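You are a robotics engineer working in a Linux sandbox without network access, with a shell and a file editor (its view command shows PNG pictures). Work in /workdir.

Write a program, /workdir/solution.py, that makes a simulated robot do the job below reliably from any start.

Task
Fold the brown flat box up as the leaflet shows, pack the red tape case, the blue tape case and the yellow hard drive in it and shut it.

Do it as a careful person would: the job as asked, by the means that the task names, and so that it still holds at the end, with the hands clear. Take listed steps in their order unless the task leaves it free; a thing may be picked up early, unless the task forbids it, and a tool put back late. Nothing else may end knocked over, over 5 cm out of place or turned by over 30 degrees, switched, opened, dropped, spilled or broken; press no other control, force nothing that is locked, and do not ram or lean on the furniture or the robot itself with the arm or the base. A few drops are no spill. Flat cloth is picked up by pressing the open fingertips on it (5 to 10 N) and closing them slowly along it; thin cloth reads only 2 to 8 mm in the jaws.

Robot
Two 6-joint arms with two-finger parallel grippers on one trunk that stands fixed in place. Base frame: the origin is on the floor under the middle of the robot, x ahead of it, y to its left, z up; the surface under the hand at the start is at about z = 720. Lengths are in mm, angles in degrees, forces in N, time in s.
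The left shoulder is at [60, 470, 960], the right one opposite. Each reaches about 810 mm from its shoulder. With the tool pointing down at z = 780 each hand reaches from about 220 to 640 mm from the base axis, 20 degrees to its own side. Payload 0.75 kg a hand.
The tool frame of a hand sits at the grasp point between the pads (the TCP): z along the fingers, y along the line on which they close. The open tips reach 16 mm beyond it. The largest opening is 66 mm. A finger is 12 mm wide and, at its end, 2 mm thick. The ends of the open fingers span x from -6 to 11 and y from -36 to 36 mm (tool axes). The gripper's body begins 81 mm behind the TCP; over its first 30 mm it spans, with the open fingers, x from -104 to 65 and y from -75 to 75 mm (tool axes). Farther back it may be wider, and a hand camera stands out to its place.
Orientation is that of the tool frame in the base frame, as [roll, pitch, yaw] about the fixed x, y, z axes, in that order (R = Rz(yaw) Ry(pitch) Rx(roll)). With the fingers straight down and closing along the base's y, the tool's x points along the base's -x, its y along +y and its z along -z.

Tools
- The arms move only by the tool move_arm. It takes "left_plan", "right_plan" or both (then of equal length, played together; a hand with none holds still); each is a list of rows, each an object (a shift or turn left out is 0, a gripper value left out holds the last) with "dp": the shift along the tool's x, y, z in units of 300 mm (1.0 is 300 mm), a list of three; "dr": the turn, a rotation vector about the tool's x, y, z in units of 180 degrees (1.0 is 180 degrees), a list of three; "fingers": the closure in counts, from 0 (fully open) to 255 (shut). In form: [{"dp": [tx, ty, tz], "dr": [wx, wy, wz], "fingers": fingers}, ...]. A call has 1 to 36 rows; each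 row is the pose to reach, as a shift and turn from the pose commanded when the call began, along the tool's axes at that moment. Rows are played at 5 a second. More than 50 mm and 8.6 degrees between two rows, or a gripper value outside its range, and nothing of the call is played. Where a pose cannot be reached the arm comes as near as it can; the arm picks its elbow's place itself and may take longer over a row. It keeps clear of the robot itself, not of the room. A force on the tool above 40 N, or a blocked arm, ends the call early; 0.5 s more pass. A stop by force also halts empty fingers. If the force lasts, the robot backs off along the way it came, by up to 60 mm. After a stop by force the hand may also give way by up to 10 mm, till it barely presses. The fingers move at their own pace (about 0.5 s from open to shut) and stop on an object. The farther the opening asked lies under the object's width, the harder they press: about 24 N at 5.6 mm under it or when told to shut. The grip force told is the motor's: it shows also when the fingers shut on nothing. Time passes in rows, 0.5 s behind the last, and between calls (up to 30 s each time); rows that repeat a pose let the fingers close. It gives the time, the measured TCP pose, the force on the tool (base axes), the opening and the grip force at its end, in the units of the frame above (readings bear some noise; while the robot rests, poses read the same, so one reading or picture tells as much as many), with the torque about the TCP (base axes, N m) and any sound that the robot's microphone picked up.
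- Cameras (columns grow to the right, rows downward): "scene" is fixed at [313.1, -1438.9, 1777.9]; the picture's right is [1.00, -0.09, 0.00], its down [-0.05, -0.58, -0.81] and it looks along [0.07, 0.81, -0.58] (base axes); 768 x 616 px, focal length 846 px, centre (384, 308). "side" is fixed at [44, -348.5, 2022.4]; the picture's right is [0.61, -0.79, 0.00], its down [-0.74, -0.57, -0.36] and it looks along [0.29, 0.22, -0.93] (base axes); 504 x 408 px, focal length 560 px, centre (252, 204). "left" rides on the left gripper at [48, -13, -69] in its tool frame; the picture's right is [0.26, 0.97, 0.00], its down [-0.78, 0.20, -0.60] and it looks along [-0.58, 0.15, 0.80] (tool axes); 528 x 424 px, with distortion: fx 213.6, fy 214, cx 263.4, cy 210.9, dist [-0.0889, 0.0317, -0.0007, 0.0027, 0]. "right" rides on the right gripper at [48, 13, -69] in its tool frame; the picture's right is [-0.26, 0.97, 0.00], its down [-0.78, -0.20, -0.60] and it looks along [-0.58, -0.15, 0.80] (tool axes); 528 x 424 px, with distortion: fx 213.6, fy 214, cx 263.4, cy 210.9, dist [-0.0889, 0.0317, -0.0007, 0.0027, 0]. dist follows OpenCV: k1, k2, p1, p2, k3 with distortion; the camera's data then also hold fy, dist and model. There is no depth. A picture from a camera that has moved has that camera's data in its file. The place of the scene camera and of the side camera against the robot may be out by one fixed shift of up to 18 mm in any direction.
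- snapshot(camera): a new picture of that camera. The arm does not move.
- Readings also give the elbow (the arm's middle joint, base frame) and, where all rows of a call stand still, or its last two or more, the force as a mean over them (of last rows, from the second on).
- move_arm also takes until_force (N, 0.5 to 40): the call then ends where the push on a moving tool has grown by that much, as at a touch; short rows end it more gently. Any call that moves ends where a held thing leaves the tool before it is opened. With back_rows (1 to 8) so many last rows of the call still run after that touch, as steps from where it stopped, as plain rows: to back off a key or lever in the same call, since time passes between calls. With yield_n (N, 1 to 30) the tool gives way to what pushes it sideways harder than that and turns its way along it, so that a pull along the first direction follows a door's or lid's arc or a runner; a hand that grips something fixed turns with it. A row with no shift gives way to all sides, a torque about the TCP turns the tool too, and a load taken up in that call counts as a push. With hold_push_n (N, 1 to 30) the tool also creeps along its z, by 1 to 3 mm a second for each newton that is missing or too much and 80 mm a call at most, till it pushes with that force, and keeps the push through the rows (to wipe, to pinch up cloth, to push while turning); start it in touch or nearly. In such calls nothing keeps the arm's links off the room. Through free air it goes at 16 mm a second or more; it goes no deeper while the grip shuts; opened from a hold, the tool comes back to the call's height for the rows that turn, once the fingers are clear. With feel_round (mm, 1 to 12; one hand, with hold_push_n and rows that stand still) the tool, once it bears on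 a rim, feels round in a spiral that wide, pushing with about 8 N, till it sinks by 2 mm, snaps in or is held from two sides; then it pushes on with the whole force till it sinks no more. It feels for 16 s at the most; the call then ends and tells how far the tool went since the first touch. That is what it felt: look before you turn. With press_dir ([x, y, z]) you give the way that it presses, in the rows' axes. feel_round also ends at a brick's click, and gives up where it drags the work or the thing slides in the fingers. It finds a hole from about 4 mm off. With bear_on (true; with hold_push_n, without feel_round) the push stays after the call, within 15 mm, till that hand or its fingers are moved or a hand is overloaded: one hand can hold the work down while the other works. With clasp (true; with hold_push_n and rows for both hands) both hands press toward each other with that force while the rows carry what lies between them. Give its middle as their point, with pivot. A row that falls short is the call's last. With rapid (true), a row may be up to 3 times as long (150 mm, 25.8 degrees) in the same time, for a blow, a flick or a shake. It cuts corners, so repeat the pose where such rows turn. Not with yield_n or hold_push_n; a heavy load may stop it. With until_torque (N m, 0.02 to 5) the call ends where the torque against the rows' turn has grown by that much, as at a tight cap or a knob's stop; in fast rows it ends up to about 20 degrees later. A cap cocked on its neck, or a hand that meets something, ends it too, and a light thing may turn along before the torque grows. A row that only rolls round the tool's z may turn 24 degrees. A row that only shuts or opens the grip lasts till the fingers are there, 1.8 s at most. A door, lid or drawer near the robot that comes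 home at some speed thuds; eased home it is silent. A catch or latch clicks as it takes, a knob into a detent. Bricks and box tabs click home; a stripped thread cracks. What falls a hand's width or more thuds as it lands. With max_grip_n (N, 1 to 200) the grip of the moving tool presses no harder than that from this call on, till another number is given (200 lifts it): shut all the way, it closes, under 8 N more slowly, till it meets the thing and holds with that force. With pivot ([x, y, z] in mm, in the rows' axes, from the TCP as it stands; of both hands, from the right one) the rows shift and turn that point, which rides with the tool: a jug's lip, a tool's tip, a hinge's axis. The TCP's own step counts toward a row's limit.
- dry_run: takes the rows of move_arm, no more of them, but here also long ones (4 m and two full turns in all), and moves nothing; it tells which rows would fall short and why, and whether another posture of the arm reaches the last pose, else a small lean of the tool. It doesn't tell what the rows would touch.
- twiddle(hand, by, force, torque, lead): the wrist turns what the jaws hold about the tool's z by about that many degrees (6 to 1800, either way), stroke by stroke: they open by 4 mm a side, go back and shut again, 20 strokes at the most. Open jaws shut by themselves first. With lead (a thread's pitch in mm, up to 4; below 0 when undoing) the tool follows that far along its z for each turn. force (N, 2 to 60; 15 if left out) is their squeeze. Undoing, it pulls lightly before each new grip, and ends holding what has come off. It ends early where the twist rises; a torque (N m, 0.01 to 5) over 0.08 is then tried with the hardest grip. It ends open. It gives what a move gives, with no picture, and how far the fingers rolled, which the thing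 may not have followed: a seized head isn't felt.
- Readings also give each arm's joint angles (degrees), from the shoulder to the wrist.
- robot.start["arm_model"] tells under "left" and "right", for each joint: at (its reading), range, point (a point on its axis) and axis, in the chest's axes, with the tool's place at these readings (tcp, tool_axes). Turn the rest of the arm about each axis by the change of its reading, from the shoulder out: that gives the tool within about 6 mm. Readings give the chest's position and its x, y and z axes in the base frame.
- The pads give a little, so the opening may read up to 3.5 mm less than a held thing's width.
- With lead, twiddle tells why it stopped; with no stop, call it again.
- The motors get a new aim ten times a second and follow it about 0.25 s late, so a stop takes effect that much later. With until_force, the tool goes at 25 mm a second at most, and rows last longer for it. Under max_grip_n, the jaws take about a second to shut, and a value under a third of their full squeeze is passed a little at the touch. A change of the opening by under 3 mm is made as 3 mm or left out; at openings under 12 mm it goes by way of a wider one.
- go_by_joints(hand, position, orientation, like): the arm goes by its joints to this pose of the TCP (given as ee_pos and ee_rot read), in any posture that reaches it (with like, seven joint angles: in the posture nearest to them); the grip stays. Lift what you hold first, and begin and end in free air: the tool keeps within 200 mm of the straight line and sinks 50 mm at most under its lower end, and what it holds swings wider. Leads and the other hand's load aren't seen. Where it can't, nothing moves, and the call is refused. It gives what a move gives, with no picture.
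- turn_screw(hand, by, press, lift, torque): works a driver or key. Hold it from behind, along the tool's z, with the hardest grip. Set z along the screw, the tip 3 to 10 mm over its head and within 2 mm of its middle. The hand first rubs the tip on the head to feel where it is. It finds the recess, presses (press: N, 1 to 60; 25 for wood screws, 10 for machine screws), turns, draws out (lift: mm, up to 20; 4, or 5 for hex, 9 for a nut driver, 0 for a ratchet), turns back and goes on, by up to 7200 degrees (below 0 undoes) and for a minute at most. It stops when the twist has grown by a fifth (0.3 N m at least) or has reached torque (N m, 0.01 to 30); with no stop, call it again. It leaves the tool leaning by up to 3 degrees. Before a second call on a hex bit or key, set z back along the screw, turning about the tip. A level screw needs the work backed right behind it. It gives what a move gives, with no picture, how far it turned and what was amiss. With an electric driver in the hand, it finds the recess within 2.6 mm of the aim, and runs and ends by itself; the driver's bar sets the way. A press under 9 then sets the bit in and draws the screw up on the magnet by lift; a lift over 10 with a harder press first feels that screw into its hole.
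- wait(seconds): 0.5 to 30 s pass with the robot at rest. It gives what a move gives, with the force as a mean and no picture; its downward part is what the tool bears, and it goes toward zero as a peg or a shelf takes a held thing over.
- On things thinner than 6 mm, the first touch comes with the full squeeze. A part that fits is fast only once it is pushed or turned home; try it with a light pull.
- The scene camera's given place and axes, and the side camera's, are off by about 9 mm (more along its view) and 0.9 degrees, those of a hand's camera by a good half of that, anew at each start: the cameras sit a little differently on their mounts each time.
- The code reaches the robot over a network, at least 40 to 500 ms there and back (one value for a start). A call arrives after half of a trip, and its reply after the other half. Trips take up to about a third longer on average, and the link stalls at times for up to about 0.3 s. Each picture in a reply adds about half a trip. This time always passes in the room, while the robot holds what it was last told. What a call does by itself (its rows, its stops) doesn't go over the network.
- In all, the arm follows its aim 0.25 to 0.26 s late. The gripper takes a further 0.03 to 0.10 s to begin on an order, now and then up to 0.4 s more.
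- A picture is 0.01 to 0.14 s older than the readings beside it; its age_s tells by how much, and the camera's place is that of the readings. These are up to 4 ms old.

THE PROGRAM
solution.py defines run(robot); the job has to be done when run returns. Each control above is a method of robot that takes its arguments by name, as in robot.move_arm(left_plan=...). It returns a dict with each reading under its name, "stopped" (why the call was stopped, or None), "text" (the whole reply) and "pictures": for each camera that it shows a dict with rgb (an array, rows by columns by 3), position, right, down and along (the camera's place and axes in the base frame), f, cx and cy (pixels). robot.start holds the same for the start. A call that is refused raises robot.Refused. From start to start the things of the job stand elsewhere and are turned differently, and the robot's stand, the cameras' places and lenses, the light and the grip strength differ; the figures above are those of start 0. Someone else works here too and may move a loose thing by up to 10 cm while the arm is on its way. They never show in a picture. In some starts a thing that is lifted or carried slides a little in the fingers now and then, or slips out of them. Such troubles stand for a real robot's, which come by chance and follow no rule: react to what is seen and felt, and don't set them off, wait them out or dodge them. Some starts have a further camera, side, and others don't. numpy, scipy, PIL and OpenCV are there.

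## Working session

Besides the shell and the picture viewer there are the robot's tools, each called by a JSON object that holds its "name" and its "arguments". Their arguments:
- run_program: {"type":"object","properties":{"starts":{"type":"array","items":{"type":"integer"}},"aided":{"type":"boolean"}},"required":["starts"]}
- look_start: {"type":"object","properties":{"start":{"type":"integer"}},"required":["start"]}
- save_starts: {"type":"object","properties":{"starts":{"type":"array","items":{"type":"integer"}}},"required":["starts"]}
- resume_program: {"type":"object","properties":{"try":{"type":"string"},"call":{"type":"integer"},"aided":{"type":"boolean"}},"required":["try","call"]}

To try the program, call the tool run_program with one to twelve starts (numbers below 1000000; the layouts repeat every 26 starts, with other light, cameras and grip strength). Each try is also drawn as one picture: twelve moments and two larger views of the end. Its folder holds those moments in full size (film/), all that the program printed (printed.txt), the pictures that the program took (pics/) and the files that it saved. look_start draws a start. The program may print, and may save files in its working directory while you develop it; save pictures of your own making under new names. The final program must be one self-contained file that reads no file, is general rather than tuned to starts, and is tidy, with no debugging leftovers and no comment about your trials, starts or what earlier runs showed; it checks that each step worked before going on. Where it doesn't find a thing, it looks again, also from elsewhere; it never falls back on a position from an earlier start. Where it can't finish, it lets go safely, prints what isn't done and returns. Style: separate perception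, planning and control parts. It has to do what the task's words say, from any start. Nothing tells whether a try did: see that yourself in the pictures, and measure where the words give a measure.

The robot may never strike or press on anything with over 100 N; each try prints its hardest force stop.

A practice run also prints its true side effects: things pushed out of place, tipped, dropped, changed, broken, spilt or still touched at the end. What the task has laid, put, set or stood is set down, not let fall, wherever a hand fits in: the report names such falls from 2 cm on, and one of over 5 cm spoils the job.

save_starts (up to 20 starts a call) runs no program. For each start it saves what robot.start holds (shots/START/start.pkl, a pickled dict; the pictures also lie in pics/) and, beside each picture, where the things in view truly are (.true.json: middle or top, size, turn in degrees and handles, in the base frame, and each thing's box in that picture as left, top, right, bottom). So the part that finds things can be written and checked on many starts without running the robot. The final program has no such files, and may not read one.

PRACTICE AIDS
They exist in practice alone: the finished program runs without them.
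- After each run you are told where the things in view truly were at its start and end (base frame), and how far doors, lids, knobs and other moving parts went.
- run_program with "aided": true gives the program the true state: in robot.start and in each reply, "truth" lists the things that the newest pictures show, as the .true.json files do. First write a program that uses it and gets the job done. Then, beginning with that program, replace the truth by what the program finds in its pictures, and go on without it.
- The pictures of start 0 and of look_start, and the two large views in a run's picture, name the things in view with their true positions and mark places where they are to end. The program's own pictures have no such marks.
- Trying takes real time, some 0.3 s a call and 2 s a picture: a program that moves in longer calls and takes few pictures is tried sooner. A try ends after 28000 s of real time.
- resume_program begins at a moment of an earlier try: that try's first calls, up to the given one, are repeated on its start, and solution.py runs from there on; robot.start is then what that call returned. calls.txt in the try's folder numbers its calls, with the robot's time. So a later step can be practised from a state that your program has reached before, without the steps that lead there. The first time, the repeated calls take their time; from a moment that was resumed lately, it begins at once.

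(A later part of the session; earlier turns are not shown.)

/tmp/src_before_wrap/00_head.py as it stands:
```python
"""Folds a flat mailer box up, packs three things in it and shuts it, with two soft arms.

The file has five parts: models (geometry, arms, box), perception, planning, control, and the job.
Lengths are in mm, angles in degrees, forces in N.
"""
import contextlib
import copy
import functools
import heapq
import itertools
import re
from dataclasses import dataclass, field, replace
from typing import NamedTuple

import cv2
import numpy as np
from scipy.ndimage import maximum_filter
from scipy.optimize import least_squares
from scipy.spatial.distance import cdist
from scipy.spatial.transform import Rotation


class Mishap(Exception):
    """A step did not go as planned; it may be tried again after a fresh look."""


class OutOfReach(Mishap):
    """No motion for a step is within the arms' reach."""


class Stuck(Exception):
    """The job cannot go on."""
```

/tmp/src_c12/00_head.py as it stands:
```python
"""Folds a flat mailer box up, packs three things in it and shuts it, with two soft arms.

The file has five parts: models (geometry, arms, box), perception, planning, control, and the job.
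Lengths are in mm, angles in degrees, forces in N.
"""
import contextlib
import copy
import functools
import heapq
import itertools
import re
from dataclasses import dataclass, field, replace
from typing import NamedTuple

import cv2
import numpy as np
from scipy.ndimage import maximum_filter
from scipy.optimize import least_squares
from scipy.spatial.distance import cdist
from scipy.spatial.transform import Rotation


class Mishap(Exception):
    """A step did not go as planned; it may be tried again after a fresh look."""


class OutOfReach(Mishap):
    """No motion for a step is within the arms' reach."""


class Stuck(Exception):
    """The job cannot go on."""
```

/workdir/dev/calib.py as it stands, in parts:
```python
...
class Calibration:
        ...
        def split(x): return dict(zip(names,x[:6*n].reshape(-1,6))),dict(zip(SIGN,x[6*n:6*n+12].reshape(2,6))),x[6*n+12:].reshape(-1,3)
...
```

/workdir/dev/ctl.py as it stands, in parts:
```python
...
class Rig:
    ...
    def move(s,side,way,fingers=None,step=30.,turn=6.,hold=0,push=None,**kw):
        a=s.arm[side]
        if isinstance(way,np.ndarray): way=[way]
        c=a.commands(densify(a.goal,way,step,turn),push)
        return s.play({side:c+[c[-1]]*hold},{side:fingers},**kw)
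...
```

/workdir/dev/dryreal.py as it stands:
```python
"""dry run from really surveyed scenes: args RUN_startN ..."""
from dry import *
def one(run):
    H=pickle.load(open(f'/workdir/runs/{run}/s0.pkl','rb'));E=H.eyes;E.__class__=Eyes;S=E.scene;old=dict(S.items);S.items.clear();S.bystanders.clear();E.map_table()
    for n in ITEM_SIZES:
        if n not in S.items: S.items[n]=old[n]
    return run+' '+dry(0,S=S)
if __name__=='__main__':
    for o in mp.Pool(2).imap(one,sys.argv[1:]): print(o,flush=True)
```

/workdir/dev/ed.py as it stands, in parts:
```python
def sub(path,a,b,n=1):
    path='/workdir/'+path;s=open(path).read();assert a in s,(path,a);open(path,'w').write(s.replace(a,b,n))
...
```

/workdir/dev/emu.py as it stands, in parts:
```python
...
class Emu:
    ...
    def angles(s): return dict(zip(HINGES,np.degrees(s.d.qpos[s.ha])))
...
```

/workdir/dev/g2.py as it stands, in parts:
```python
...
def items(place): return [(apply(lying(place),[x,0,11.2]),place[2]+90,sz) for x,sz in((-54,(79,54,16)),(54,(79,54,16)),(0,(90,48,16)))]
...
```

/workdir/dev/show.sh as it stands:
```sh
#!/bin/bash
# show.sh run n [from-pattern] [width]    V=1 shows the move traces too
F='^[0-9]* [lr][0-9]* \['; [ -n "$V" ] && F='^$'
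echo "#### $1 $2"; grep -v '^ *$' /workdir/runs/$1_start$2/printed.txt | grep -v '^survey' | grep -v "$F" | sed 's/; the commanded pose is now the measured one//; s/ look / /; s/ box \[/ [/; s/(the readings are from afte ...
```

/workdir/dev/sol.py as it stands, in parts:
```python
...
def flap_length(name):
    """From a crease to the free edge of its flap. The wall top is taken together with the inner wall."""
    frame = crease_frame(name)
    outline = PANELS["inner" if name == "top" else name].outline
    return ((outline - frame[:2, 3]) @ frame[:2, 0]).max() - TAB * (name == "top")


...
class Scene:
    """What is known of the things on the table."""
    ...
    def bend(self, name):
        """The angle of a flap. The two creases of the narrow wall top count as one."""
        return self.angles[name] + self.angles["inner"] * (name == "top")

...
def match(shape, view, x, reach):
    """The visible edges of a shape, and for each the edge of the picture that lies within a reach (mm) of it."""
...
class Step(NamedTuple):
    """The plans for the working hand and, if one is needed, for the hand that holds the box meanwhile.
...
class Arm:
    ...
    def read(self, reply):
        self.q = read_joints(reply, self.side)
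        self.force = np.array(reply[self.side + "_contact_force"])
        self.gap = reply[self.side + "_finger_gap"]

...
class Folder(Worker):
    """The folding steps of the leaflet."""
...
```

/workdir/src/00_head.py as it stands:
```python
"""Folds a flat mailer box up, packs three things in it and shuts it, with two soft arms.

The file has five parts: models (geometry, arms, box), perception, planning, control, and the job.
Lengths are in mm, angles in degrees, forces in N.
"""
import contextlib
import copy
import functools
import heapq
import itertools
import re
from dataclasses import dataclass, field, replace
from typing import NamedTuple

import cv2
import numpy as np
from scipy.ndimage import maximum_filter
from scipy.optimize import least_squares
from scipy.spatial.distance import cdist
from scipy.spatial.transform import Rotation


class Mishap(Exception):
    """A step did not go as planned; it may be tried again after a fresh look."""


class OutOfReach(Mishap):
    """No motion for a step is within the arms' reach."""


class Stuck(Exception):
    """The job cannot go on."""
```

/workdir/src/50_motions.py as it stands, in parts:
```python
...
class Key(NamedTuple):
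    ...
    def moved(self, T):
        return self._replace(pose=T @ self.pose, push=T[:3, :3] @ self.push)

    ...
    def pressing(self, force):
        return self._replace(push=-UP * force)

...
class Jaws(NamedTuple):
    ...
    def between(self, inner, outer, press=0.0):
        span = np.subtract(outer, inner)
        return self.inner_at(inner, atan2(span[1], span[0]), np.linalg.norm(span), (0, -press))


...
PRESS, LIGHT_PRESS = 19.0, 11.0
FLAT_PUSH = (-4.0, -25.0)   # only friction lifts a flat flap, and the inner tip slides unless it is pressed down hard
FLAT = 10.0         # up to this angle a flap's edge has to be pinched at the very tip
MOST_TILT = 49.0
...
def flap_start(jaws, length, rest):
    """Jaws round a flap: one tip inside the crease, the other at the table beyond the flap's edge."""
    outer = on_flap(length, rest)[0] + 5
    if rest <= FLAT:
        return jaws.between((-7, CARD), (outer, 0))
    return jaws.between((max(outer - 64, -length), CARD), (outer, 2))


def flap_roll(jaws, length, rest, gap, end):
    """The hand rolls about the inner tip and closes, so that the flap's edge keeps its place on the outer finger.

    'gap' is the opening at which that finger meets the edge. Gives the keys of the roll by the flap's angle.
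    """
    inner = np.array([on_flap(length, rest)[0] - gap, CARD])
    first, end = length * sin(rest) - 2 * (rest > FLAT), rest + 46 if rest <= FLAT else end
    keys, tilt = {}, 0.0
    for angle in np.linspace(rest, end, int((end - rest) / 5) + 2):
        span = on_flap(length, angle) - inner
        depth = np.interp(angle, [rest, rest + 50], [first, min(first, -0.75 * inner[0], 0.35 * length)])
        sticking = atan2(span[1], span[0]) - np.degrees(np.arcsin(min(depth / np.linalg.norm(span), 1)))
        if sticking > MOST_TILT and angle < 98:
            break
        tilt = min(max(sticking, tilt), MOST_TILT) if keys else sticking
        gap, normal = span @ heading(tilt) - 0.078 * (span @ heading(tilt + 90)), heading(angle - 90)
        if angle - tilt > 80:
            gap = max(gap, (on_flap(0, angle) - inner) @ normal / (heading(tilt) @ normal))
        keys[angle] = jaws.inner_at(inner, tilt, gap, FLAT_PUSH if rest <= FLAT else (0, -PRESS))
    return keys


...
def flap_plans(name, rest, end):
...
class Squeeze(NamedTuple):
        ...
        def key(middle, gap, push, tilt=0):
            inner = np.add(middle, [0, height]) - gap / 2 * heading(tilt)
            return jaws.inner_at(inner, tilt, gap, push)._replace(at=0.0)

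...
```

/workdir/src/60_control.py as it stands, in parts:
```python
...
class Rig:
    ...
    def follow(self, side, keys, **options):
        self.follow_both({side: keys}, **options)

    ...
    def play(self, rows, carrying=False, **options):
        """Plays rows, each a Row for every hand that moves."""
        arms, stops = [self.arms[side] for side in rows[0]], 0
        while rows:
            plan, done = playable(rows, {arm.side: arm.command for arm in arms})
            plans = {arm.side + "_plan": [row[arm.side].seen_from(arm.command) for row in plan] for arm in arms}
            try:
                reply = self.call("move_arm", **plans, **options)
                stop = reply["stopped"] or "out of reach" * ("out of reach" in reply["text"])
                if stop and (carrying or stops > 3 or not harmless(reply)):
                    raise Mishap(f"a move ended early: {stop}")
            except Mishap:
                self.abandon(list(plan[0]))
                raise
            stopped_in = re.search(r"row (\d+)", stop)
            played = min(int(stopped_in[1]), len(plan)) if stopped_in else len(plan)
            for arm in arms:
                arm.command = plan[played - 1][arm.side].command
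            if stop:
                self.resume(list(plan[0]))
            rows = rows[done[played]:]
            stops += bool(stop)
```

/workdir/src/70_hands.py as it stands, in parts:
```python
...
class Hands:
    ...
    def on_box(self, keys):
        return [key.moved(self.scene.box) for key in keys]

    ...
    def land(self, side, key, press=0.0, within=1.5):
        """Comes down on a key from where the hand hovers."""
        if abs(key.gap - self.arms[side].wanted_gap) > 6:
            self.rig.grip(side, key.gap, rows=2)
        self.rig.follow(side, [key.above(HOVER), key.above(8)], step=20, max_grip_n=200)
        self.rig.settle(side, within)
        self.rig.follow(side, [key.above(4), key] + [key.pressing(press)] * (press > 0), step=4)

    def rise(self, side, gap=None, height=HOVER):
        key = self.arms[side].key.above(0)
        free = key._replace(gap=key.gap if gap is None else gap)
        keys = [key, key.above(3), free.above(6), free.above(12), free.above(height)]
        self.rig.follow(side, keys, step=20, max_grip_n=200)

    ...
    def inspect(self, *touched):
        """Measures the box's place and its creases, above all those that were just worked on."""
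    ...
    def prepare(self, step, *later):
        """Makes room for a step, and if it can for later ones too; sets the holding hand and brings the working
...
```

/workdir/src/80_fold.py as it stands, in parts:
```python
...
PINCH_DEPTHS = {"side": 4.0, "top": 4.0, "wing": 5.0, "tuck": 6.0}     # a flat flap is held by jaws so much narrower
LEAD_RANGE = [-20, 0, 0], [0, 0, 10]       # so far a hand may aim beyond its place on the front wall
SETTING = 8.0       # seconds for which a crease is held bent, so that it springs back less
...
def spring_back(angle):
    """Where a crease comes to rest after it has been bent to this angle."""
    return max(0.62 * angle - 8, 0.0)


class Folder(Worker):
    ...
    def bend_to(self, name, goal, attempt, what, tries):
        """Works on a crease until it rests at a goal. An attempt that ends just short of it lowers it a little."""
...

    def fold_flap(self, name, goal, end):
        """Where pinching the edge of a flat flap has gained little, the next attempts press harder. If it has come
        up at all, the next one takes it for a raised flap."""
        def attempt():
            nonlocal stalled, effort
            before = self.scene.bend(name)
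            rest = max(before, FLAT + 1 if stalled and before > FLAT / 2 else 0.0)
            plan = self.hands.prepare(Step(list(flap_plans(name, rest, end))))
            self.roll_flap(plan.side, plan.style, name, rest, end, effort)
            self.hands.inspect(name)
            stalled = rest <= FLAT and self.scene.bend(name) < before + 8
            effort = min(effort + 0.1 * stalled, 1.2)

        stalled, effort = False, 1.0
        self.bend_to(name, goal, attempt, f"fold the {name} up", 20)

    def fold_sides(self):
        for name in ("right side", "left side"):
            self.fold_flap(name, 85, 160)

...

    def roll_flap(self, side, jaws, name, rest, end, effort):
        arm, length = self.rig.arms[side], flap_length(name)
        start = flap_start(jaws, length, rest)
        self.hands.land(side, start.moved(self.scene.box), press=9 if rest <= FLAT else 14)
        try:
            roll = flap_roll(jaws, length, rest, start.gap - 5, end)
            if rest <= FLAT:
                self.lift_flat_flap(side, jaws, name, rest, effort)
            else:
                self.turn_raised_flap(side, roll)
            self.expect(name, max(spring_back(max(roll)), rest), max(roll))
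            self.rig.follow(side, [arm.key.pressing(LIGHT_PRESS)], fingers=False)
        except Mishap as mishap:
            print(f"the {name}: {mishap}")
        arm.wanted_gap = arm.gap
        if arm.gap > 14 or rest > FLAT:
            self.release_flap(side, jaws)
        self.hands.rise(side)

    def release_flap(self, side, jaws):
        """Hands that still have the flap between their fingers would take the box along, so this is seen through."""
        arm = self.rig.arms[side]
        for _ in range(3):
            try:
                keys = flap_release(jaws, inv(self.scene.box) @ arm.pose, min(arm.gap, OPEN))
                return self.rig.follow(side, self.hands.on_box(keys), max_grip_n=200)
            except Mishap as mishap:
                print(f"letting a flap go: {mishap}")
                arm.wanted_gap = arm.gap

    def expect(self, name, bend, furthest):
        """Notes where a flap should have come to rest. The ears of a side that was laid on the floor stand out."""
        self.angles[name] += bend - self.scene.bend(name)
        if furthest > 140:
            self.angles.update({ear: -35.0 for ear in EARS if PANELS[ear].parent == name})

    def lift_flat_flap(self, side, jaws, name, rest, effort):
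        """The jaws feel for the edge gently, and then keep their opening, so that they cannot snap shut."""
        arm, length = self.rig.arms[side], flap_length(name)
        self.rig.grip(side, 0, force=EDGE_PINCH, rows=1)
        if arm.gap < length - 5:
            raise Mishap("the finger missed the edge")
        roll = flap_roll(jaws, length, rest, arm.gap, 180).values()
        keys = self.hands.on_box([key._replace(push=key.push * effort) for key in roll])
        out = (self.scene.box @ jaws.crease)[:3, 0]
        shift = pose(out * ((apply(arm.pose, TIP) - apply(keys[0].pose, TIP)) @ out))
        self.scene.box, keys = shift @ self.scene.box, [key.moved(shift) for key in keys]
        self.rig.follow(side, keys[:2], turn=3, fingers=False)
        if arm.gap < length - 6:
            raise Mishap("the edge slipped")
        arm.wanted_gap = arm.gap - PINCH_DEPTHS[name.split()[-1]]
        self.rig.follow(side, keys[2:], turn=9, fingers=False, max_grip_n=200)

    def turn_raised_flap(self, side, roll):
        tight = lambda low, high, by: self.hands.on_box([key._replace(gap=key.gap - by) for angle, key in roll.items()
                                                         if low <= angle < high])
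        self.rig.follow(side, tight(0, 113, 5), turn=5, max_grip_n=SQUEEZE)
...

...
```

```bash
cd /workdir; cat dev/harness.py | cut -c1-260
```

```text
"""dev harness: truth in place of perception, logging, save/load"""
import sys,pickle,traceback,time
import sol
from sol import *
np.set_printoptions(precision=1,suppress=True,linewidth=220)
TRUE_NAMES={'front wall':'front','wall top':'top','inner wall':'inner','back wall':'back','lid flap':'tuck','right lid wing':'right wing','left lid wing':'left wing',
 'sideR':'right side','sideL':'left side','fearR':'right front ear','fearL':'left front ear','bearR':'right back ear','bearL':'left back ear','wingR':'right wing','wingL':'left wing'}
def short(n): return ''.join(w[0] for w in n.split()) if ' ' in n else n[:2]
def things(truth):
    return {TRUE_NAMES.get(n,n):t for t in truth or [] for n in [t['name'].replace('brown flat box ','').replace('brown flat ','')]}
def hinge_mid(n):
    p=PANELS[n];ax=np.abs(p.axis);on=p.outline[np.abs((p.outline-p.hinge)@ax[::-1])<1]@ax
    return np.r_[np.array(p.hinge)*ax[::-1]+ax*(on.max()+on.min())/2,1.5]
class DevRig(Rig):
    calls=0;verbose=True;t=0;bias=None;other=False
    def __init__(s,robot):
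        super().__init__(robot);s.known={};s.now={};s.shots=[];s.take(robot.start)
    def take(s,r):
        s.now=things(r.get('truth'));s.known.update(s.now)
    def call(s,name,**kw):
        s.calls+=1;r=super().call(name,**kw);s.last=r;s.take(r);s.t=r.get('t',getattr(s,'t',0))
        for l in r['text'].split('\n'):
            if l and not l.startswith(('t:','left_','right_','chest','left joints','right joints','taken','stops so far')): print('TEXT',s.calls,l[:200])
        for side in SIDES:
          if side+'_plan' in kw and s.verbose and name=='move_arm' and apply(s.arms[side].pose,TIP)[2]<TABLE+s.verbose: s.report(side,len(kw[side+'_plan']))
        return r
    chunk=0
    def play(s,rows,**o):
        if not s.chunk or all(apply(r.command,TIP)[2]>TABLE+s.verbose+30 for r in rows[-1].values()): return super().play(rows,**o)
        for i in range(0,len(rows),s.chunk): super().play(rows[i:i+s.chunk],**o)
    def log(s,side,r,tag=''):
        a=s.arms[side];c=joints_for(side,a.command,a.q);T=tool_pose(side,a.q)
        Jr=np.array([rotvec(tool_pose(side,a.q+d)[:3,:3]@T[:3,:3].T) for d in np.eye(6)*1e-3]).T*1e3
        tau=jacobian(side,a.q,np.zeros(3)).T@a.force*np.degrees(1e-3)+Jr.T@np.array(r[side+'_torque'])
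        s.__dict__.setdefault('data',[]).append(dict(tag=tag,side=side,cmd=c,q=a.q.copy(),tau=tau,F=a.force.copy(),aim=a.aim.copy(),sense=a.sense.copy(),load=a.load.copy(),push=a.push.copy()))
    def true_angles(s): return {n:s.known[n]['now'] for n in CREASES if n in s.known}
    def true_box(s):
        b=s.known['box'];x=np.array([*b['centre'][:2],b['yaw']]);F=panel_poses({**dict.fromkeys(CREASES,0.),**s.true_angles()})
        ns=[n for n in CREASES if 'pivot' in s.now.get(n,{}) and 'wing' not in n and 'ear' not in n]
        if len(ns)>2 and 'box' in s.now:
            P=np.array([apply(F[n],hinge_mid(n)) for n in ns]+[[0,0,1.5]]);Q=np.array([s.now[n]['pivot'] for n in ns]+[b['centre']])
            x=least_squares(lambda x:(apply(lying(x),P)-Q)[:,:2].ravel(),x).x
        return lying(x)
    def state(s):
        b=s.known.get('box',{});a=s.true_angles();last=getattr(s,'shown',{});ch={n:v for n,v in a.items() if abs(v-last.get(n,0))>=2.5};s.shown={**last,**ch}
        p=place_of(s.true_box()).round().astype(int);moved=np.abs(wrap(p-getattr(s,'shown_at',p+9))).max()>=2;s.shown_at=p if moved else s.shown_at
        return '%s%s%s'%('B%d,%d,%d '%tuple(p) if moved else '','tilt%s '%b['tilt'] if b.get('tilt') else '',' '.join('%s=%.0f'%(short(n),v) for n,v in ch.items()))
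    def report(s,side,n):
        if 'box' not in s.known: return
        a=s.arms[side];B=s.true_box();f=lambda v:'[%s]'%' '.join('%d'%round(x) for x in v);o=s.arms[OTHER[side]]
        if s.bias is not None: B=lying(place_of(B)+s.bias)
        tips=apply(inv(B)@a.pose,TIP+np.outer([-1,1],[0,a.gap/2,0]));tips=tips[np.argsort(tips[:,1])]
        print('%d %s%d %s F%s g%.0f/%.0f%s %s'%(s.calls,side[0],n,f(tips[0])+f(tips[1]) if a.gap>2 else f(tips[0]),f(a.force@B[:3,:3]),a.gap,s.last[side+'_grasp_force'],
              ' o%sF%s'%(f(apply(inv(B)@o.pose,TIP)),f(o.force@B[:3,:3])) if s.other and apply(o.pose,TIP)[2]<TABLE+50 else '',s.state()))
class TruthEyes(Eyes):
    """real survey; afterwards the truth drives and the pictures are recorded"""
    recording=None;live=False
    def shot(s,name,picture=None):
        shot=super().shot(name,picture)
        if s.recording is not None: s.recording.append(shot)
        return shot
    def views_of(s,point):
        s.recording=[];v=super().views_of(point);s.last,s.recording=s.recording,None;return v
    def note(s,kind,arg):
        rig=s.rig;items={n:lying([*t['centre'][:2],t['yaw']],t['foot_top_z'][0]) for n,t in rig.known.items() if n in ITEM_SIZES}
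        shots=[x._replace(picture={**x.picture,'rgb':cv2.imencode('.png',x.picture['rgb'])[1]}) for x in s.last]
        rig.shots.append(dict(call=rig.calls,kind=kind,arg=arg,shots=shots,scene=copy.deepcopy(replace(s.scene,bystanders={})),box=rig.true_box(),angles=rig.true_angles(),items=items,now=list(rig.now),hold=None))
        s.scene.box=rig.true_box();s.scene.angles.update(rig.true_angles());s.scene.items.update(items)
        S=s.scene;S.packed[:]=[n for n,T in S.items.items() if (np.abs((inv(S.box)@T)[:2,3])<[100,75]).all()]
        return True
    def check_box(s,views): return s.note('check',None)
    def study_box(s,views,touched,wide=False):
        s.note('study',touched);print(s.rig.calls,'t%.0f'%s.rig.t,'look',*map(short,touched),s.rig.state());return True
    def place_item(s,name,views):
        if not s.live: return super().place_item(name,views)
        s.note('item',name);S=s.scene;T=inv(S.box)@S.items[name];print(s.rig.calls,'item',name[:3],np.r_[T[:3,3],wrap(place_of(T)[2],180)].round());return True
class Watched(TruthEyes):
    """real perception drives; the truth, if there is any, is printed beside it"""
    bias=None
    def note(s,kind,arg,ok,before):
        rig=s.rig;S=s.scene;shots=[x._replace(picture={**x.picture,'rgb':cv2.imencode('.png',x.picture['rgb'])[1]}) for x in s.last];true='box' in rig.known
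        items={n:lying([*t['centre'][:2],t['yaw']],t['foot_top_z'][0]) for n,t in rig.known.items() if n in ITEM_SIZES}
        rig.shots.append(dict(call=rig.calls,kind=kind,arg=arg,shots=shots,scene=before,after=s.copy(),ok=ok,box=rig.true_box() if true else S.box,angles=rig.true_angles() if true else dict(S.angles),items=items,now=list(rig.now),hold=None))
        if not true: return '',{}
        e=wrap(place_of(S.box)-place_of(rig.true_box()));s.bias=rig.bias=e if s.bias is None else s.bias
        return ('' if (np.abs(e-s.bias)<[2.5,2.5,1]).all() else 'ERR%s'%(e-s.bias).round()),rig.true_angles()
    def copy(s): return copy.deepcopy(replace(s.scene,bystanders={}))
    def check_box(s,views):
        b=s.copy();ok=Eyes.check_box(s,views);e,_=s.note('check',None,ok,b);d=apart(b.box,s.scene.box)
        if e or not ok or d[0]>6: print(s.rig.calls,'check',ok,e,'moved %.0f'%d[0])
        return ok
    def study_box(s,views,touched,wide=False):
        b=s.copy();ok=Eyes.study_box(s,views,touched,wide);e,T=s.note('study',touched,ok,b);S=s.scene;d=apart(b.box,S.box);true=Scene(angles={**S.angles,**T})
        f=lambda n:'%s%s=%.0f'%('*'*(n in touched),short(n),S.bend(n))+('(%.0f)'%true.bend(n) if abs(true.bend(n)-S.bend(n))>4 else '')
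        print(s.rig.calls,'t%.0f'%s.rig.t,*[f(n) for n in CREASES if n!='inner' and (n in touched or abs(true.bend(n)-S.bend(n))>12 or abs(b.bend(n)-S.bend(n))>8)],e,'' if ok else 'LOST' if s.box_lost else 'DOUBT','box %s'%place_of(S.box).round() if d[0]>8 or 
    def place_item(s,name,views):
        if not s.live: return Eyes.place_item(s,name,views)
        b=s.copy();ok=Eyes.place_item(s,name,views);s.note('item',name,ok,b);S=s.scene;g=lambda B,T:np.r_[(inv(B)@T)[:3,3],wrap(place_of(inv(B)@T)[2],180)].round()
        if name not in S.items: print(s.rig.calls,'item',name[:3],'not seen');return ok
        t=s.rig.shots[-1];a=g(S.box,S.items[name]);e=wrap(a-g(t['box'],t['items'][name]),180) if name in t['items'] else a*0
        print(s.rig.calls,'item',name[:3],a.astype(int),'' if ok else 'NOT SEEN','ERR%s'%e if np.abs(e).max()>3 else '');return ok
def setup(robot,eyes=Watched):
    rig=DevRig(robot);rig.verbose=0;scene=Scene();return Hands(rig,eyes(rig,scene,robot.start),scene)
def survey_report(hands):
    S,E,rig=hands.scene,hands.eyes,hands.rig;c=E.calibration
    print('survey',[sum(n==k for n,*_ in c.sightings) for k in c.mounts],'greys',{k[:2]:(np.median(v,0)*100).round() for k,v in E.greys.items() if v},'offsets',c.offset('left'),c.offset('right'))
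    b=S.bystanders.get('board');w=rig.known.get('small work board');print('edge',S.edge,'board',b and (b.half[:2]*2).round(),b and w and (b.pose[:2,3]-w['centre'][:2]).round(),end=' ')
    if 'box' in rig.known: print('box err',wrap(place_of(S.box)-place_of(rig.true_box())),'items',*[np.r_[T[:3,3]+[0,0,8]-rig.known[n]['centre'],wrap(place_of(T)[2]-rig.known[n]['yaw'],180)] for n,T in S.items.items() if n in rig.known])
def chain_of(hands,first=0,last=9):
    for i,(what,step) in list(enumerate(job(hands).items()))[first:last]:
        t=time.process_time()
        try: step()
        except (Stuck,Mishap) as e:
            print('STOPPED in',what,':',e);save(hands,'stop');hands.retire();return
        except Exception: save(hands,'stop');raise
        if i==0: survey_report(hands);hands.eyes.live=True
        print('== done',what,'cpu %.0f'%(time.process_time()-t),end=' ');save(hands,'s%d'%i)
    if last==9: hands.retire();print('FINISHED',hands.rig.state() if 'box' in hands.rig.known else '')
def save(hands,name):
    rig=hands.rig;r,shots=rig.robot,rig.shots;rig.robot=None;rig.shots=[];pickle.dump(hands,open(name+'.pkl','wb'));rig.robot=r
    hands.eyes.survey=[]
    if shots: pickle.dump(shots,open(name+'_shots.pkl','wb'))
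    print('saved',name,'at call',rig.calls,'t',rig.t)
def load(robot,path):
    hands=pickle.load(open('/workdir/runs/'+path+'.pkl','rb'));hands.rig.robot=robot;hands.eyes.live=True;hands.eyes.survey=[];hands.eyes.last_angles=dict(hands.scene.angles);return hands
def guard(main):
    def run(robot):
        try: main(robot)
        except Exception: traceback.print_exc(file=sys.stdout)
        print(' '*3000)
    return run
def revive(robot,run,state='s0',worked=(),fast=()):
    """resume at any call of an aided run: calibration from its pickle, scene from the truth"""
    hands=load(robot,run+'/'+state);rig,S=hands.rig,hands.scene;rig.calls=0;rig.take(robot.start);hands.hold=None;rig.heard=''
    r=robot.move_arm(**{s+'_plan':[{'dp':[0,0,-d/300]} for d in (10,25,45)] for s in SIDES if apply(read_pose(robot.start,s),TIP)[2]<TABLE+60} or {'left_plan':[{}]})
    for s,a in rig.arms.items(): a.read(r);a.give_up();a.wanted_gap=a.gap
    rig.resume([])
    for n in hands.eyes.fixed: rig.picture(n)
    S.box=lying(place_of(rig.true_box())+(hands.eyes.bias if hands.eyes.bias is not None else 0));S.angles.update(rig.true_angles());hands.eyes.last_angles=dict(S.angles)
    S.worked|={n for n in CREASES if abs(S.angles[n])>3};S.fast|=set(fast);rig.bias=hands.eyes.bias;print('revived',rig.state());return hands
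```

```bash
cd /workdir; cat > /tmp/ff.py <<'EOF'
import re,glob
# the largest force reading in each flat pinch of the logged runs (press 21 N)
for d in sorted(glob.glob('/workdir/runs/076_*')):
    L=open(d+'/printed.txt').read().splitlines();seg=[];out={};prev={}
    for l in L:
        m=re.match(r'(\d+) ([lr])(\d+) \[.*? F\[(-?\d+) (-?\d+) (-?\d+)\] g(\d+)/',l)
        if m: seg.append((m[2],int(m[3]),sum(int(m[k])**2 for k in (4,5,6))**.5,int(m[7])));continue
        m=re.match(r'\d+ t\d+ .*\*(rs|ls|to|rw|lw|tu)=(-?\d+)(?:\((-?\d+)\))?',l)
        if m and '*ba' not in l and '*fr' not in l:
            k=m[1];a=int(m[3] or m[2])
            if prev.get(k,0)<=10 and seg: s=max(seg[-9:],key=lambda s:s[2]);out.setdefault(k,[]).append('%s%d>%d'%(s[0],s[2],a))
            prev[k]=a
        if re.match(r'\d+ t\d+ ',l): seg=[]
    print(d[-3:],' | '.join(k+' '+','.join(v[:5]) for k,v in out.items()))
EOF
python3 /tmp/ff.py; V=1 dev/show.sh 076 133 "lock the front" 130 | sed -n 1,26p
```

```text
129 rs r25>16 | ls r21>20 | to r21>9,r22>21 | rw r26>18 | lw r21>18 | tu r24>21
131 rs r28>19 | ls r22>1,r26>19 | to r23>10,r20>13 | rw r28>18 | lw r20>18 | tu r20>0,r22>3,r22>0,r20>0,r25>0
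133 rs r24>6,r21>6,r25>26 | ls r21>16 | to l32>4,l34>4,l32>5,l32>7,l20>7 | rw r30>19 | lw r26>21 | tu r22>4,r26>17
136 rs r26>18 | ls r26>19 | to r26>7,r20>23 | rw r27>19 | lw r21>17 | tu r25>22
137 rs r28>20 | ls r22>14 | to r24>4,r25>9,r23>28 | rw r30>20 | lw r19>18 | tu r26>18
138 rs r28>18 | ls r21>18 | to r22>10,r22>23 | rw r28>20 | lw r21>18 | tu r25>20
140 rs r25>19 | ls r21>18 | to l29>2,l32>3,l21>6,r22>19 | rw r25>19 | lw r22>20 | tu r28>21
141 rs r25>19 | ls r22>18 | to r21>10,r26>20 | rw r26>20 | lw r21>18 | tu r21>3,r20>1,r22>1,r24>20
142 rs r28>19 | ls r24>19 | to r23>10,r25>24 | rw r30>19 | lw r19>7,r18>8,r22>20 | tu r24>22
145 rs r28>19 | ls r24>19 | to r23>13 | rw r29>20 | lw r20>19 | tu r25>23
#### 076 133
```

```bash
cd /workdir/dev; export OMP_NUM_THREADS=1 OPENBLAS_NUM_THREADS=1; grep -n "class Mishap" -B8 -A10 ../src/00_head.py; cat > /tmp/e1.py <<'EOF'
from ed import *
sub('src/50_motions.py','''FLAT_PUSH = (-4.0, -25.0)   # only friction lifts a flat flap, and the inner tip slides unless it is pressed down hard
''','')
sub('src/50_motions.py','def flap_roll(jaws, length, rest, gap, end):','def flap_roll(jaws, length, rest, gap, end, press=PRESS):')
sub('src/50_motions.py','FLAT_PUSH if rest <= FLAT else (0, -PRESS))','(-4 if rest <= FLAT else 0, -press))')
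sub('src/60_control.py','''                    raise Mishap(f"a move ended early: {stop}")''','''                    raise (Overload if "force on the tool" in stop else Mishap)(f"a move ended early: {stop}")''')
sub('src/80_fold.py','''LEAD_RANGE =''','''PINCH_PRESSES = {"side": 22.0, "top": 24.0, "wing": 20.0, "tuck": 25.0}    # and at first pressed down with this force
LEAD_RANGE =''')
between('src/80_fold.py','    def fold_flap(self','    def fold_sides','''    def fold_flap(self, name, goal, end):
        """Only friction lifts a flat flap. Where a pinch has gained little, the next one presses harder, or less hard
        if the force has stopped it. If the flap has come up at all, it is then taken for a raised one."""
        def attempt():
            nonlocal stalled, press
            before = self.scene.bend(name)
            rest = max(before, FLAT + 1 if stalled and before > FLAT / 2 else 0.0)
            plan = self.hands.prepare(Step(list(flap_plans(name, rest, end))))
            trouble = self.roll_flap(plan.side, plan.style, name, rest, end, press)
            self.hands.inspect(name)
            stalled = rest <= FLAT and self.scene.bend(name) < before + 8
            press = np.clip(press + (-4 if isinstance(trouble, Overload) else 2.5 * stalled), 12, 30)

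        stalled, press = False, PINCH_PRESSES[name.split()[-1]]
        self.bend_to(name, goal, attempt, f"fold the {name} up", 20)

''')
between('src/80_fold.py','    def roll_flap(self','    def release_flap','''    def roll_flap(self, side, jaws, name, rest, end, press):
        """Gives the mishap that ended the roll, if there was one."""
        arm, length, trouble = self.rig.arms[side], flap_length(name), None
        start = flap_start(jaws, length, rest)
        self.hands.land(side, start.moved(self.scene.box), press=9 if rest <= FLAT else 14)
        try:
            roll = flap_roll(jaws, length, rest, start.gap - 5, end, min(press, PRESS))
            if rest <= FLAT:
                self.lift_flat_flap(side, jaws, name, rest, press)
            else:
                self.turn_raised_flap(side, roll)
            self.expect(name, max(spring_back(max(roll)), rest), max(roll))
            self.rig.follow(side, [arm.key.pressing(LIGHT_PRESS)], fingers=False)
        except Mishap as mishap:
            print(f"the {name}: {mishap}")
            trouble = mishap
        arm.wanted_gap = arm.gap
        if arm.gap > 14 or rest > FLAT:
            self.release_flap(side, jaws)
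        self.hands.rise(side)
        return trouble

''')
sub('src/80_fold.py','def lift_flat_flap(self, side, jaws, name, rest, effort):','def lift_flat_flap(self, side, jaws, name, rest, press):')
sub('src/80_fold.py','''        roll = flap_roll(jaws, length, rest, arm.gap, 180).values()
        keys = self.hands.on_box([key._replace(push=key.push * effort) for key in roll])
''','''        keys = self.hands.on_box(flap_roll(jaws, length, rest, arm.gap, 180, press).values())
''')
EOF
PYTHONPATH=.:$PYTHONPATH python3 /tmp/e1.py; grep -n "def on_box" -A3 ../src/70_hands.py; sed -n '/def fold_flap/,/def release_flap/p' ../src/80_fold.py | grep -n "def "
```

```text
15-import cv2
16-import numpy as np
17-from scipy.ndimage import maximum_filter
18-from scipy.optimize import least_squares
19-from scipy.spatial.distance import cdist
20-from scipy.spatial.transform import Rotation
21-
22-
23:class Mishap(Exception):
24-    """A step did not go as planned; it may be tried again after a fresh look."""
25-
26-
27-class OutOfReach(Mishap):
28-    """No motion for a step is within the arms' reach."""
29-
30-
31-class Stuck(Exception):
32-    """The job cannot go on."""
16:    def on_box(self, keys):
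17-        return [key.moved(self.scene.box) for key in keys]
18-
19-    def travel(self, side, q, item=None):
1:    def fold_flap(self, name, goal, end):
4:        def attempt():
17:    def fold_sides(self):
21:    def crease_lid_flaps(self):
28:    def roll_flap(self, side, jaws, name, rest, end, press):
50:    def release_flap(self, side, jaws):
```

```bash
cd /workdir; cat src/70_hands.py | sed -n '1,100p;156,325p'
```

```text
# ======================================================================================================
# Control: the moves that all steps share
# ======================================================================================================

class Hands:
    """Going to the work, landing, looking, holding the box down and sliding it."""

    def __init__(self, rig, eyes, scene):
        self.rig, self.eyes, self.scene = rig, eyes, scene
        self.arms = rig.arms
        self.hold = None        # the plan of the hand that holds the box down
        self.board_home = None  # where the work board belongs, while it is drawn aside

    def on_box(self, keys):
        return [key.moved(self.scene.box) for key in keys]

    def travel(self, side, q, item=None):
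        arm = self.arms[side]
        if np.abs(q - arm.aim - arm.offset).max() > 1.5:
            for stop in route(side, arm.joints, q, arm.gap, self.scene, self.arms[OTHER[side]].shape, item):
                self.rig.jump(side, stop)

    def park(self, side):
        self.travel(side, joints_for(side, PARK[side]))

    def clear_of(self, choice):
        """Parks the other hand if it is idle and in the way of a plan."""
        other = OTHER[choice.plan.side]
        if not (self.hold and self.hold.side == other) and choice.shape.distance_to_arm(self.arms[other].shape) < 55:
            self.park(other)

    def go_to(self, choice, item=None):
        """Takes a hand to where its plan hovers."""
        self.clear_of(choice)
        self.travel(choice.plan.side, choice.joints[0], item)

    def land(self, side, key, press=0.0, within=1.5):
        """Comes down on a key from where the hand hovers."""
        if abs(key.gap - self.arms[side].wanted_gap) > 6:
            self.rig.grip(side, key.gap, rows=2)
        self.rig.follow(side, [key.above(HOVER), key.above(8)], step=20, max_grip_n=200)
        self.rig.settle(side, within)
        self.rig.follow(side, [key.above(4), key] + [key.pressing(press)] * (press > 0), step=4)

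    def rise(self, side, gap=None, height=HOVER):
        key = self.arms[side].key.above(0)
        free = key._replace(gap=key.gap if gap is None else gap)
        keys = [key, key.above(3), free.above(6), free.above(12), free.above(height)]
        self.rig.follow(side, keys, step=20, max_grip_n=200)

    def let_go(self):
        if self.hold:
            side, self.hold = self.hold.side, None
            self.rise(side, height=HOVER + 15)

    def recover(self, touched):
        """After a mishap: frees the hands and looks again."""
        self.come_free()
        try:
            self.inspect(*touched)
        except Mishap as mishap:
            print(f"looking again: {mishap}")

    def retire(self):
        """Frees the hands and takes them away from the work."""
        self.come_free()
        for side in SIDES * 2:
            try:
                self.park(side)
            except Mishap as mishap:
                print(f"parking the {side} hand: {mishap}")

    def come_free(self):
        """Opens the hands that are at the work, and draws them back and up; one that holds the box goes last."""
        holding, self.hold = self.hold and self.hold.side, None
        for side in sorted(SIDES, key=lambda side: side == holding):
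            if self.near_box(side):
                for back in (35, 0):
                    with contextlib.suppress(Mishap):
                        self.withdraw(side, back)
                        break

    def near_box(self, side):
        fingers = self.arms[side].shape.fingers
        distance = min(block.distance(fingers).min() for block in self.scene.panel_blocks(PANELS))
        return fingers[:, 2].min() < TABLE + 70 or distance < 25

    def withdraw(self, side, back):
        arm = self.arms[side]
        self.rig.follow(side, [arm.key.above(0)], fingers=False)
        self.rig.grip(side, min(arm.gap + 18, OPEN))
        key = backed_off(arm.key, back)
        self.rig.follow(side, [key, key.above(max(TABLE + 90 - apply(key.pose, TIP)[2], 15))], step=15)

    def spares_hold(self, choice):
        if not self.hold:
            return True
        return choice.plan.side != self.hold.side and choice.shape.distance_to_arm(self.arms[self.hold.side].shape) > 25
    def prepare(self, step, *later):
        """Makes room for a step, and if it can for later ones too; sets the holding hand and brings the working
        one over its work. Gives that hand's plan."""
        moves, looks = 0, 0
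        while moves < 5 and looks < 5:
            pick = self.pick(step, SCANT)
            cramped = not pick or pick.room < (2 if moves == 0 else 0 if moves < 3 else SCANT)
            if cramped and self.rearrange(step, later, last_resort=not pick):
                moves += 1
                continue
            if not pick:
                raise OutOfReach("no hand can get at the work")
            planned, looks = self.scene.pose_of(step.item), looks + 1
            if not (pick.hold and pick.hold.plan is self.hold):
                self.let_go()
                if pick.hold and not self.take_hold(pick.hold, planned, looks > 2):
                    continue
            if self.arrive(pick.work, planned, step.item, looks > 2):
                return pick.work.plan
            self.let_go()
        raise Mishap("things do not stay where they are seen")

    def rearrange(self, step, later, last_resort):
        """Moves something to give a step more room. Tells whether there was such a move."""
        if later and self.make_room(room_for(self.scene, [step, *later])):
            return True
        rating = room_for(self.scene, [step])
        return self.make_room(rating) or last_resort and (self.make_room(rating, SCANT) or self.draw_board_aside(step))

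    def arrive(self, choice, planned, item=None, trusting=False):
        """Takes a hand over its work and looks. Tells whether the box, or the item, is still where it was.

        If the box cannot be made out from there, it is looked at from elsewhere, unless that has just been done.
        """
        self.go_to(choice, item)
        views = self.eyes.views_of(apply(self.arms[choice.plan.side].pose, TIP + [0, 0, HOVER]))
        if item and not self.eyes.place_item(item, views) and not trusting:
            self.find_item(item)
            return False
        if not item and not self.eyes.check_box(views) and not trusting:
            self.inspect()
            return False
        distance, angle = apart(planned, self.scene.pose_of(item))
        return distance < 14 and angle < (8 if item else 4)

    def take_hold(self, choice, planned, trusting):
        if not self.arrive(choice, planned, trusting=trusting):
            return False
        self.land(choice.plan.side, self.on_box(choice.plan.keys)[-1], press=HOLD, within=4)
        self.hold = choice.plan
        return True

    def find_room(self, scene, rating, least=0.0):
        grips = list(wall_grip_plans(scene))
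        return better_place(scene, rating, self.with_travel(grips or FLOOR_HANDLES), bool(grips), least)

    def make_room(self, rating, least=0.0):
        """Slides the box to the nearest place that a rating gives enough room. Tells whether there is one."""
        found = self.find_room(self.scene, rating, least)
        if found:
            way, choice = found
            self.let_go()
            if self.arrive(choice, self.scene.box):
                key = choice.plan.keys[1]
                self.slide_box(choice.plan.side, key, way, press=0 if key.gap else HOLD)
        return bool(found)

    def slide_box(self, side, key, way, press):
        self.land(side, key.moved(self.scene.box), press=press, within=3)
        if not press:
            self.rig.grip(side, 0)
        keys = [key.pressing(press).moved(lying(place)) for place in way]
        self.rig.follow(side, keys, step=16, turn=4, fingers=False)
        self.scene.move_box(lying(way[-1]))
        self.rig.grip(side, key.gap, rows=2)
        self.rise(side)
        self.inspect()

    def drag(self, name, shift, touches, force):
        """Sets a hand on an item or beside it, and draws along what it presses on."""
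        plan = self.prepare(drag_step(name, shift, touches))
        start = plan.style.moved(self.scene.items[name])
        self.land(plan.side, start, press=force, within=2)
        self.rig.follow(plan.side, [start.moved(pose(shift)).pressing(force)], step=6)
        self.rise(plan.side)

    def board_at_home(self):
        return not self.board_home or apart(self.board_home.pose, self.scene.bystanders["board"].pose)[0] < 25

    def draw_board_aside(self, step):
        """Where the work board leaves a step no room, it is drawn aside for a while. Tells whether that helps."""
        scene = self.scene
        if step.item or not self.board_at_home() or len(scene.on_board()) < 2:
            return False
        for shift in board_shifts(scene):
            there = copy.deepcopy(scene)
            there.move_board(pose(shift))
            if self.find_room(there, room_for(there, [step])):
                self.board_home = self.board_home or scene.bystanders["board"]
                self.draw_board(self.board_home.pose[:3, 3] + shift)
                return True
        return False

    def draw_board(self, goal):
        """Draws the work board toward a goal, with the fingers astride one item. Another shows how far it has come."""
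        scene, names = self.scene, self.scene.on_board()
        if len(names) < 2:
            raise Mishap("the work board cannot be made out")
        shift = goal - scene.bystanders["board"].pose[:3, 3]
        handle = max(names, key=lambda name: bool(self.pick(drag_step(name, shift, board_grips()), SCANT)))
        witness = [name for name in names if name != handle][-1]
        self.find_item(witness)
        self.drag(handle, shift, board_grips(), BOARD_DRAG)
        scene.move_board(pose(shift))
        expected = scene.items[witness]
        self.find_item(witness)
        seen, scene.items[witness] = scene.items[witness], expected
        scene.move_board(lying(place_of(seen)) @ inv(lying(place_of(expected))))


class Worker:
    """What the parts of the job share."""

    def __init__(self, hands):
        self.hands, self.rig, self.eyes, self.scene = hands, hands.rig, hands.eyes, hands.scene
        self.angles = hands.scene.angles

    def until(self, done, attempt, what, tries, touched=()):
        """Repeats an attempt, which may touch some creases, until the pictures show that it is done."""
        for _ in range(tries):
            if done():
                return
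            try:
                attempt()
            except Mishap as mishap:
                print(f"{what}: {mishap}")
                self.hands.recover(touched)
        if not done():
            raise Stuck(f"could not {what}")


class Surveyor(Worker):
    """The first look round: it calibrates arms and cameras on the flat blank, and finds the other things."""

    def survey(self):
        self.mapped = False
        self.until(lambda: self.mapped, self.attempt, "make out the flat box", 3)
        for name in ITEM_SIZES:
            if name not in self.scene.items:
                self.hands.find_item(name)

    def attempt(self):
        hands, eyes = self.hands, self.eyes
        found = eyes.find_blank()
        for side in SIDES:
            hands.park(side)
        if not found:
            return eyes.begin_survey()
        eyes.calibrate_by(*eyes.fixed)
        eyes.find_leaflet()
        for side in SIDES:
            for choice in survey_choices(self.scene, side, 7):
                hands.travel(side, choice.joints[0])
                eyes.calibrate_by(side)
            hands.park(side)
        eyes.calibrate_by(*eyes.fixed)
        if not eyes.blank_stayed() or not eyes.calibrated():
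            return eyes.begin_survey()
        eyes.map_table()
        self.mapped = True
```

```bash
cd /workdir/dev; export OMP_NUM_THREADS=1 OPENBLAS_NUM_THREADS=1; cat > /tmp/e1.py <<'EOF'
from ed import *
sub('src/00_head.py','''class Stuck(Exception):''','''class Overload(Mishap):
    """The force on a hand has stopped its move."""


class Stuck(Exception):''')
EOF
PYTHONPATH=.:$PYTHONPATH python3 /tmp/e1.py; python3 build.py x; python3 lint.py; (timeout 200 python3 dryreal.py 074_start61 > /tmp/d2.txt 2>&1 & timeout 200 python3 dryreal.py 076_start133 > /tmp/d1.txt 2>&1; wait); tail -qn 2 /tmp/d1.txt /tmp/d2.txt | cut -c1-200
cat > /tmp/t3.py <<'EOF'
# the press after each kind of failed pinch, with the robot left out
import sol
from sol import *
from types import SimpleNamespace as NS
sc=Scene();log=[];script=iter([Overload('x'),Overload('x'),None,Mishap('slip'),None])
f=Folder(NS(rig=None,eyes=None,scene=sc,prepare=lambda s:s.work[0],inspect=lambda *a:None))
def roll(side,jaws,name,rest,end,press):
    log.append(float(press));t=next(script,'done')
    if t=='done': sc.angles[name]=90.;return None
    return t
f.roll_flap=roll;f.fold_flap('right wing',87,150);print(log)
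EOF
PYTHONPATH=.:$PYTHONPATH python3 /tmp/t3.py; cd ..; cp solution.py versions/v3.py; md5sum solution.py
```

```text
unused ['run']
dups []
unused local strength {'rims'}
lines 3198 >120 0 >130 0 max 120
lambda assignments 18
076_start133  0 ok sim 967 cpu 82 in: r>382,-66,181| wall: r>382,-36,165 l>386,8,157 l>386,8,165| flaps: l>401,8,181
074_start61  0 ok sim 977 cpu 33 up: r>376,-47,188 r>361,-32,196| in: r>386,-33,180| wall: r>356,-15,164 r>326,0,156| flaps: l>386,0,188
[20.0, 16.0, 12.0, 14.5, 17.0, 19.5]
9992f65dd1e08d3c19e31abfed0111e6  solution.py
```

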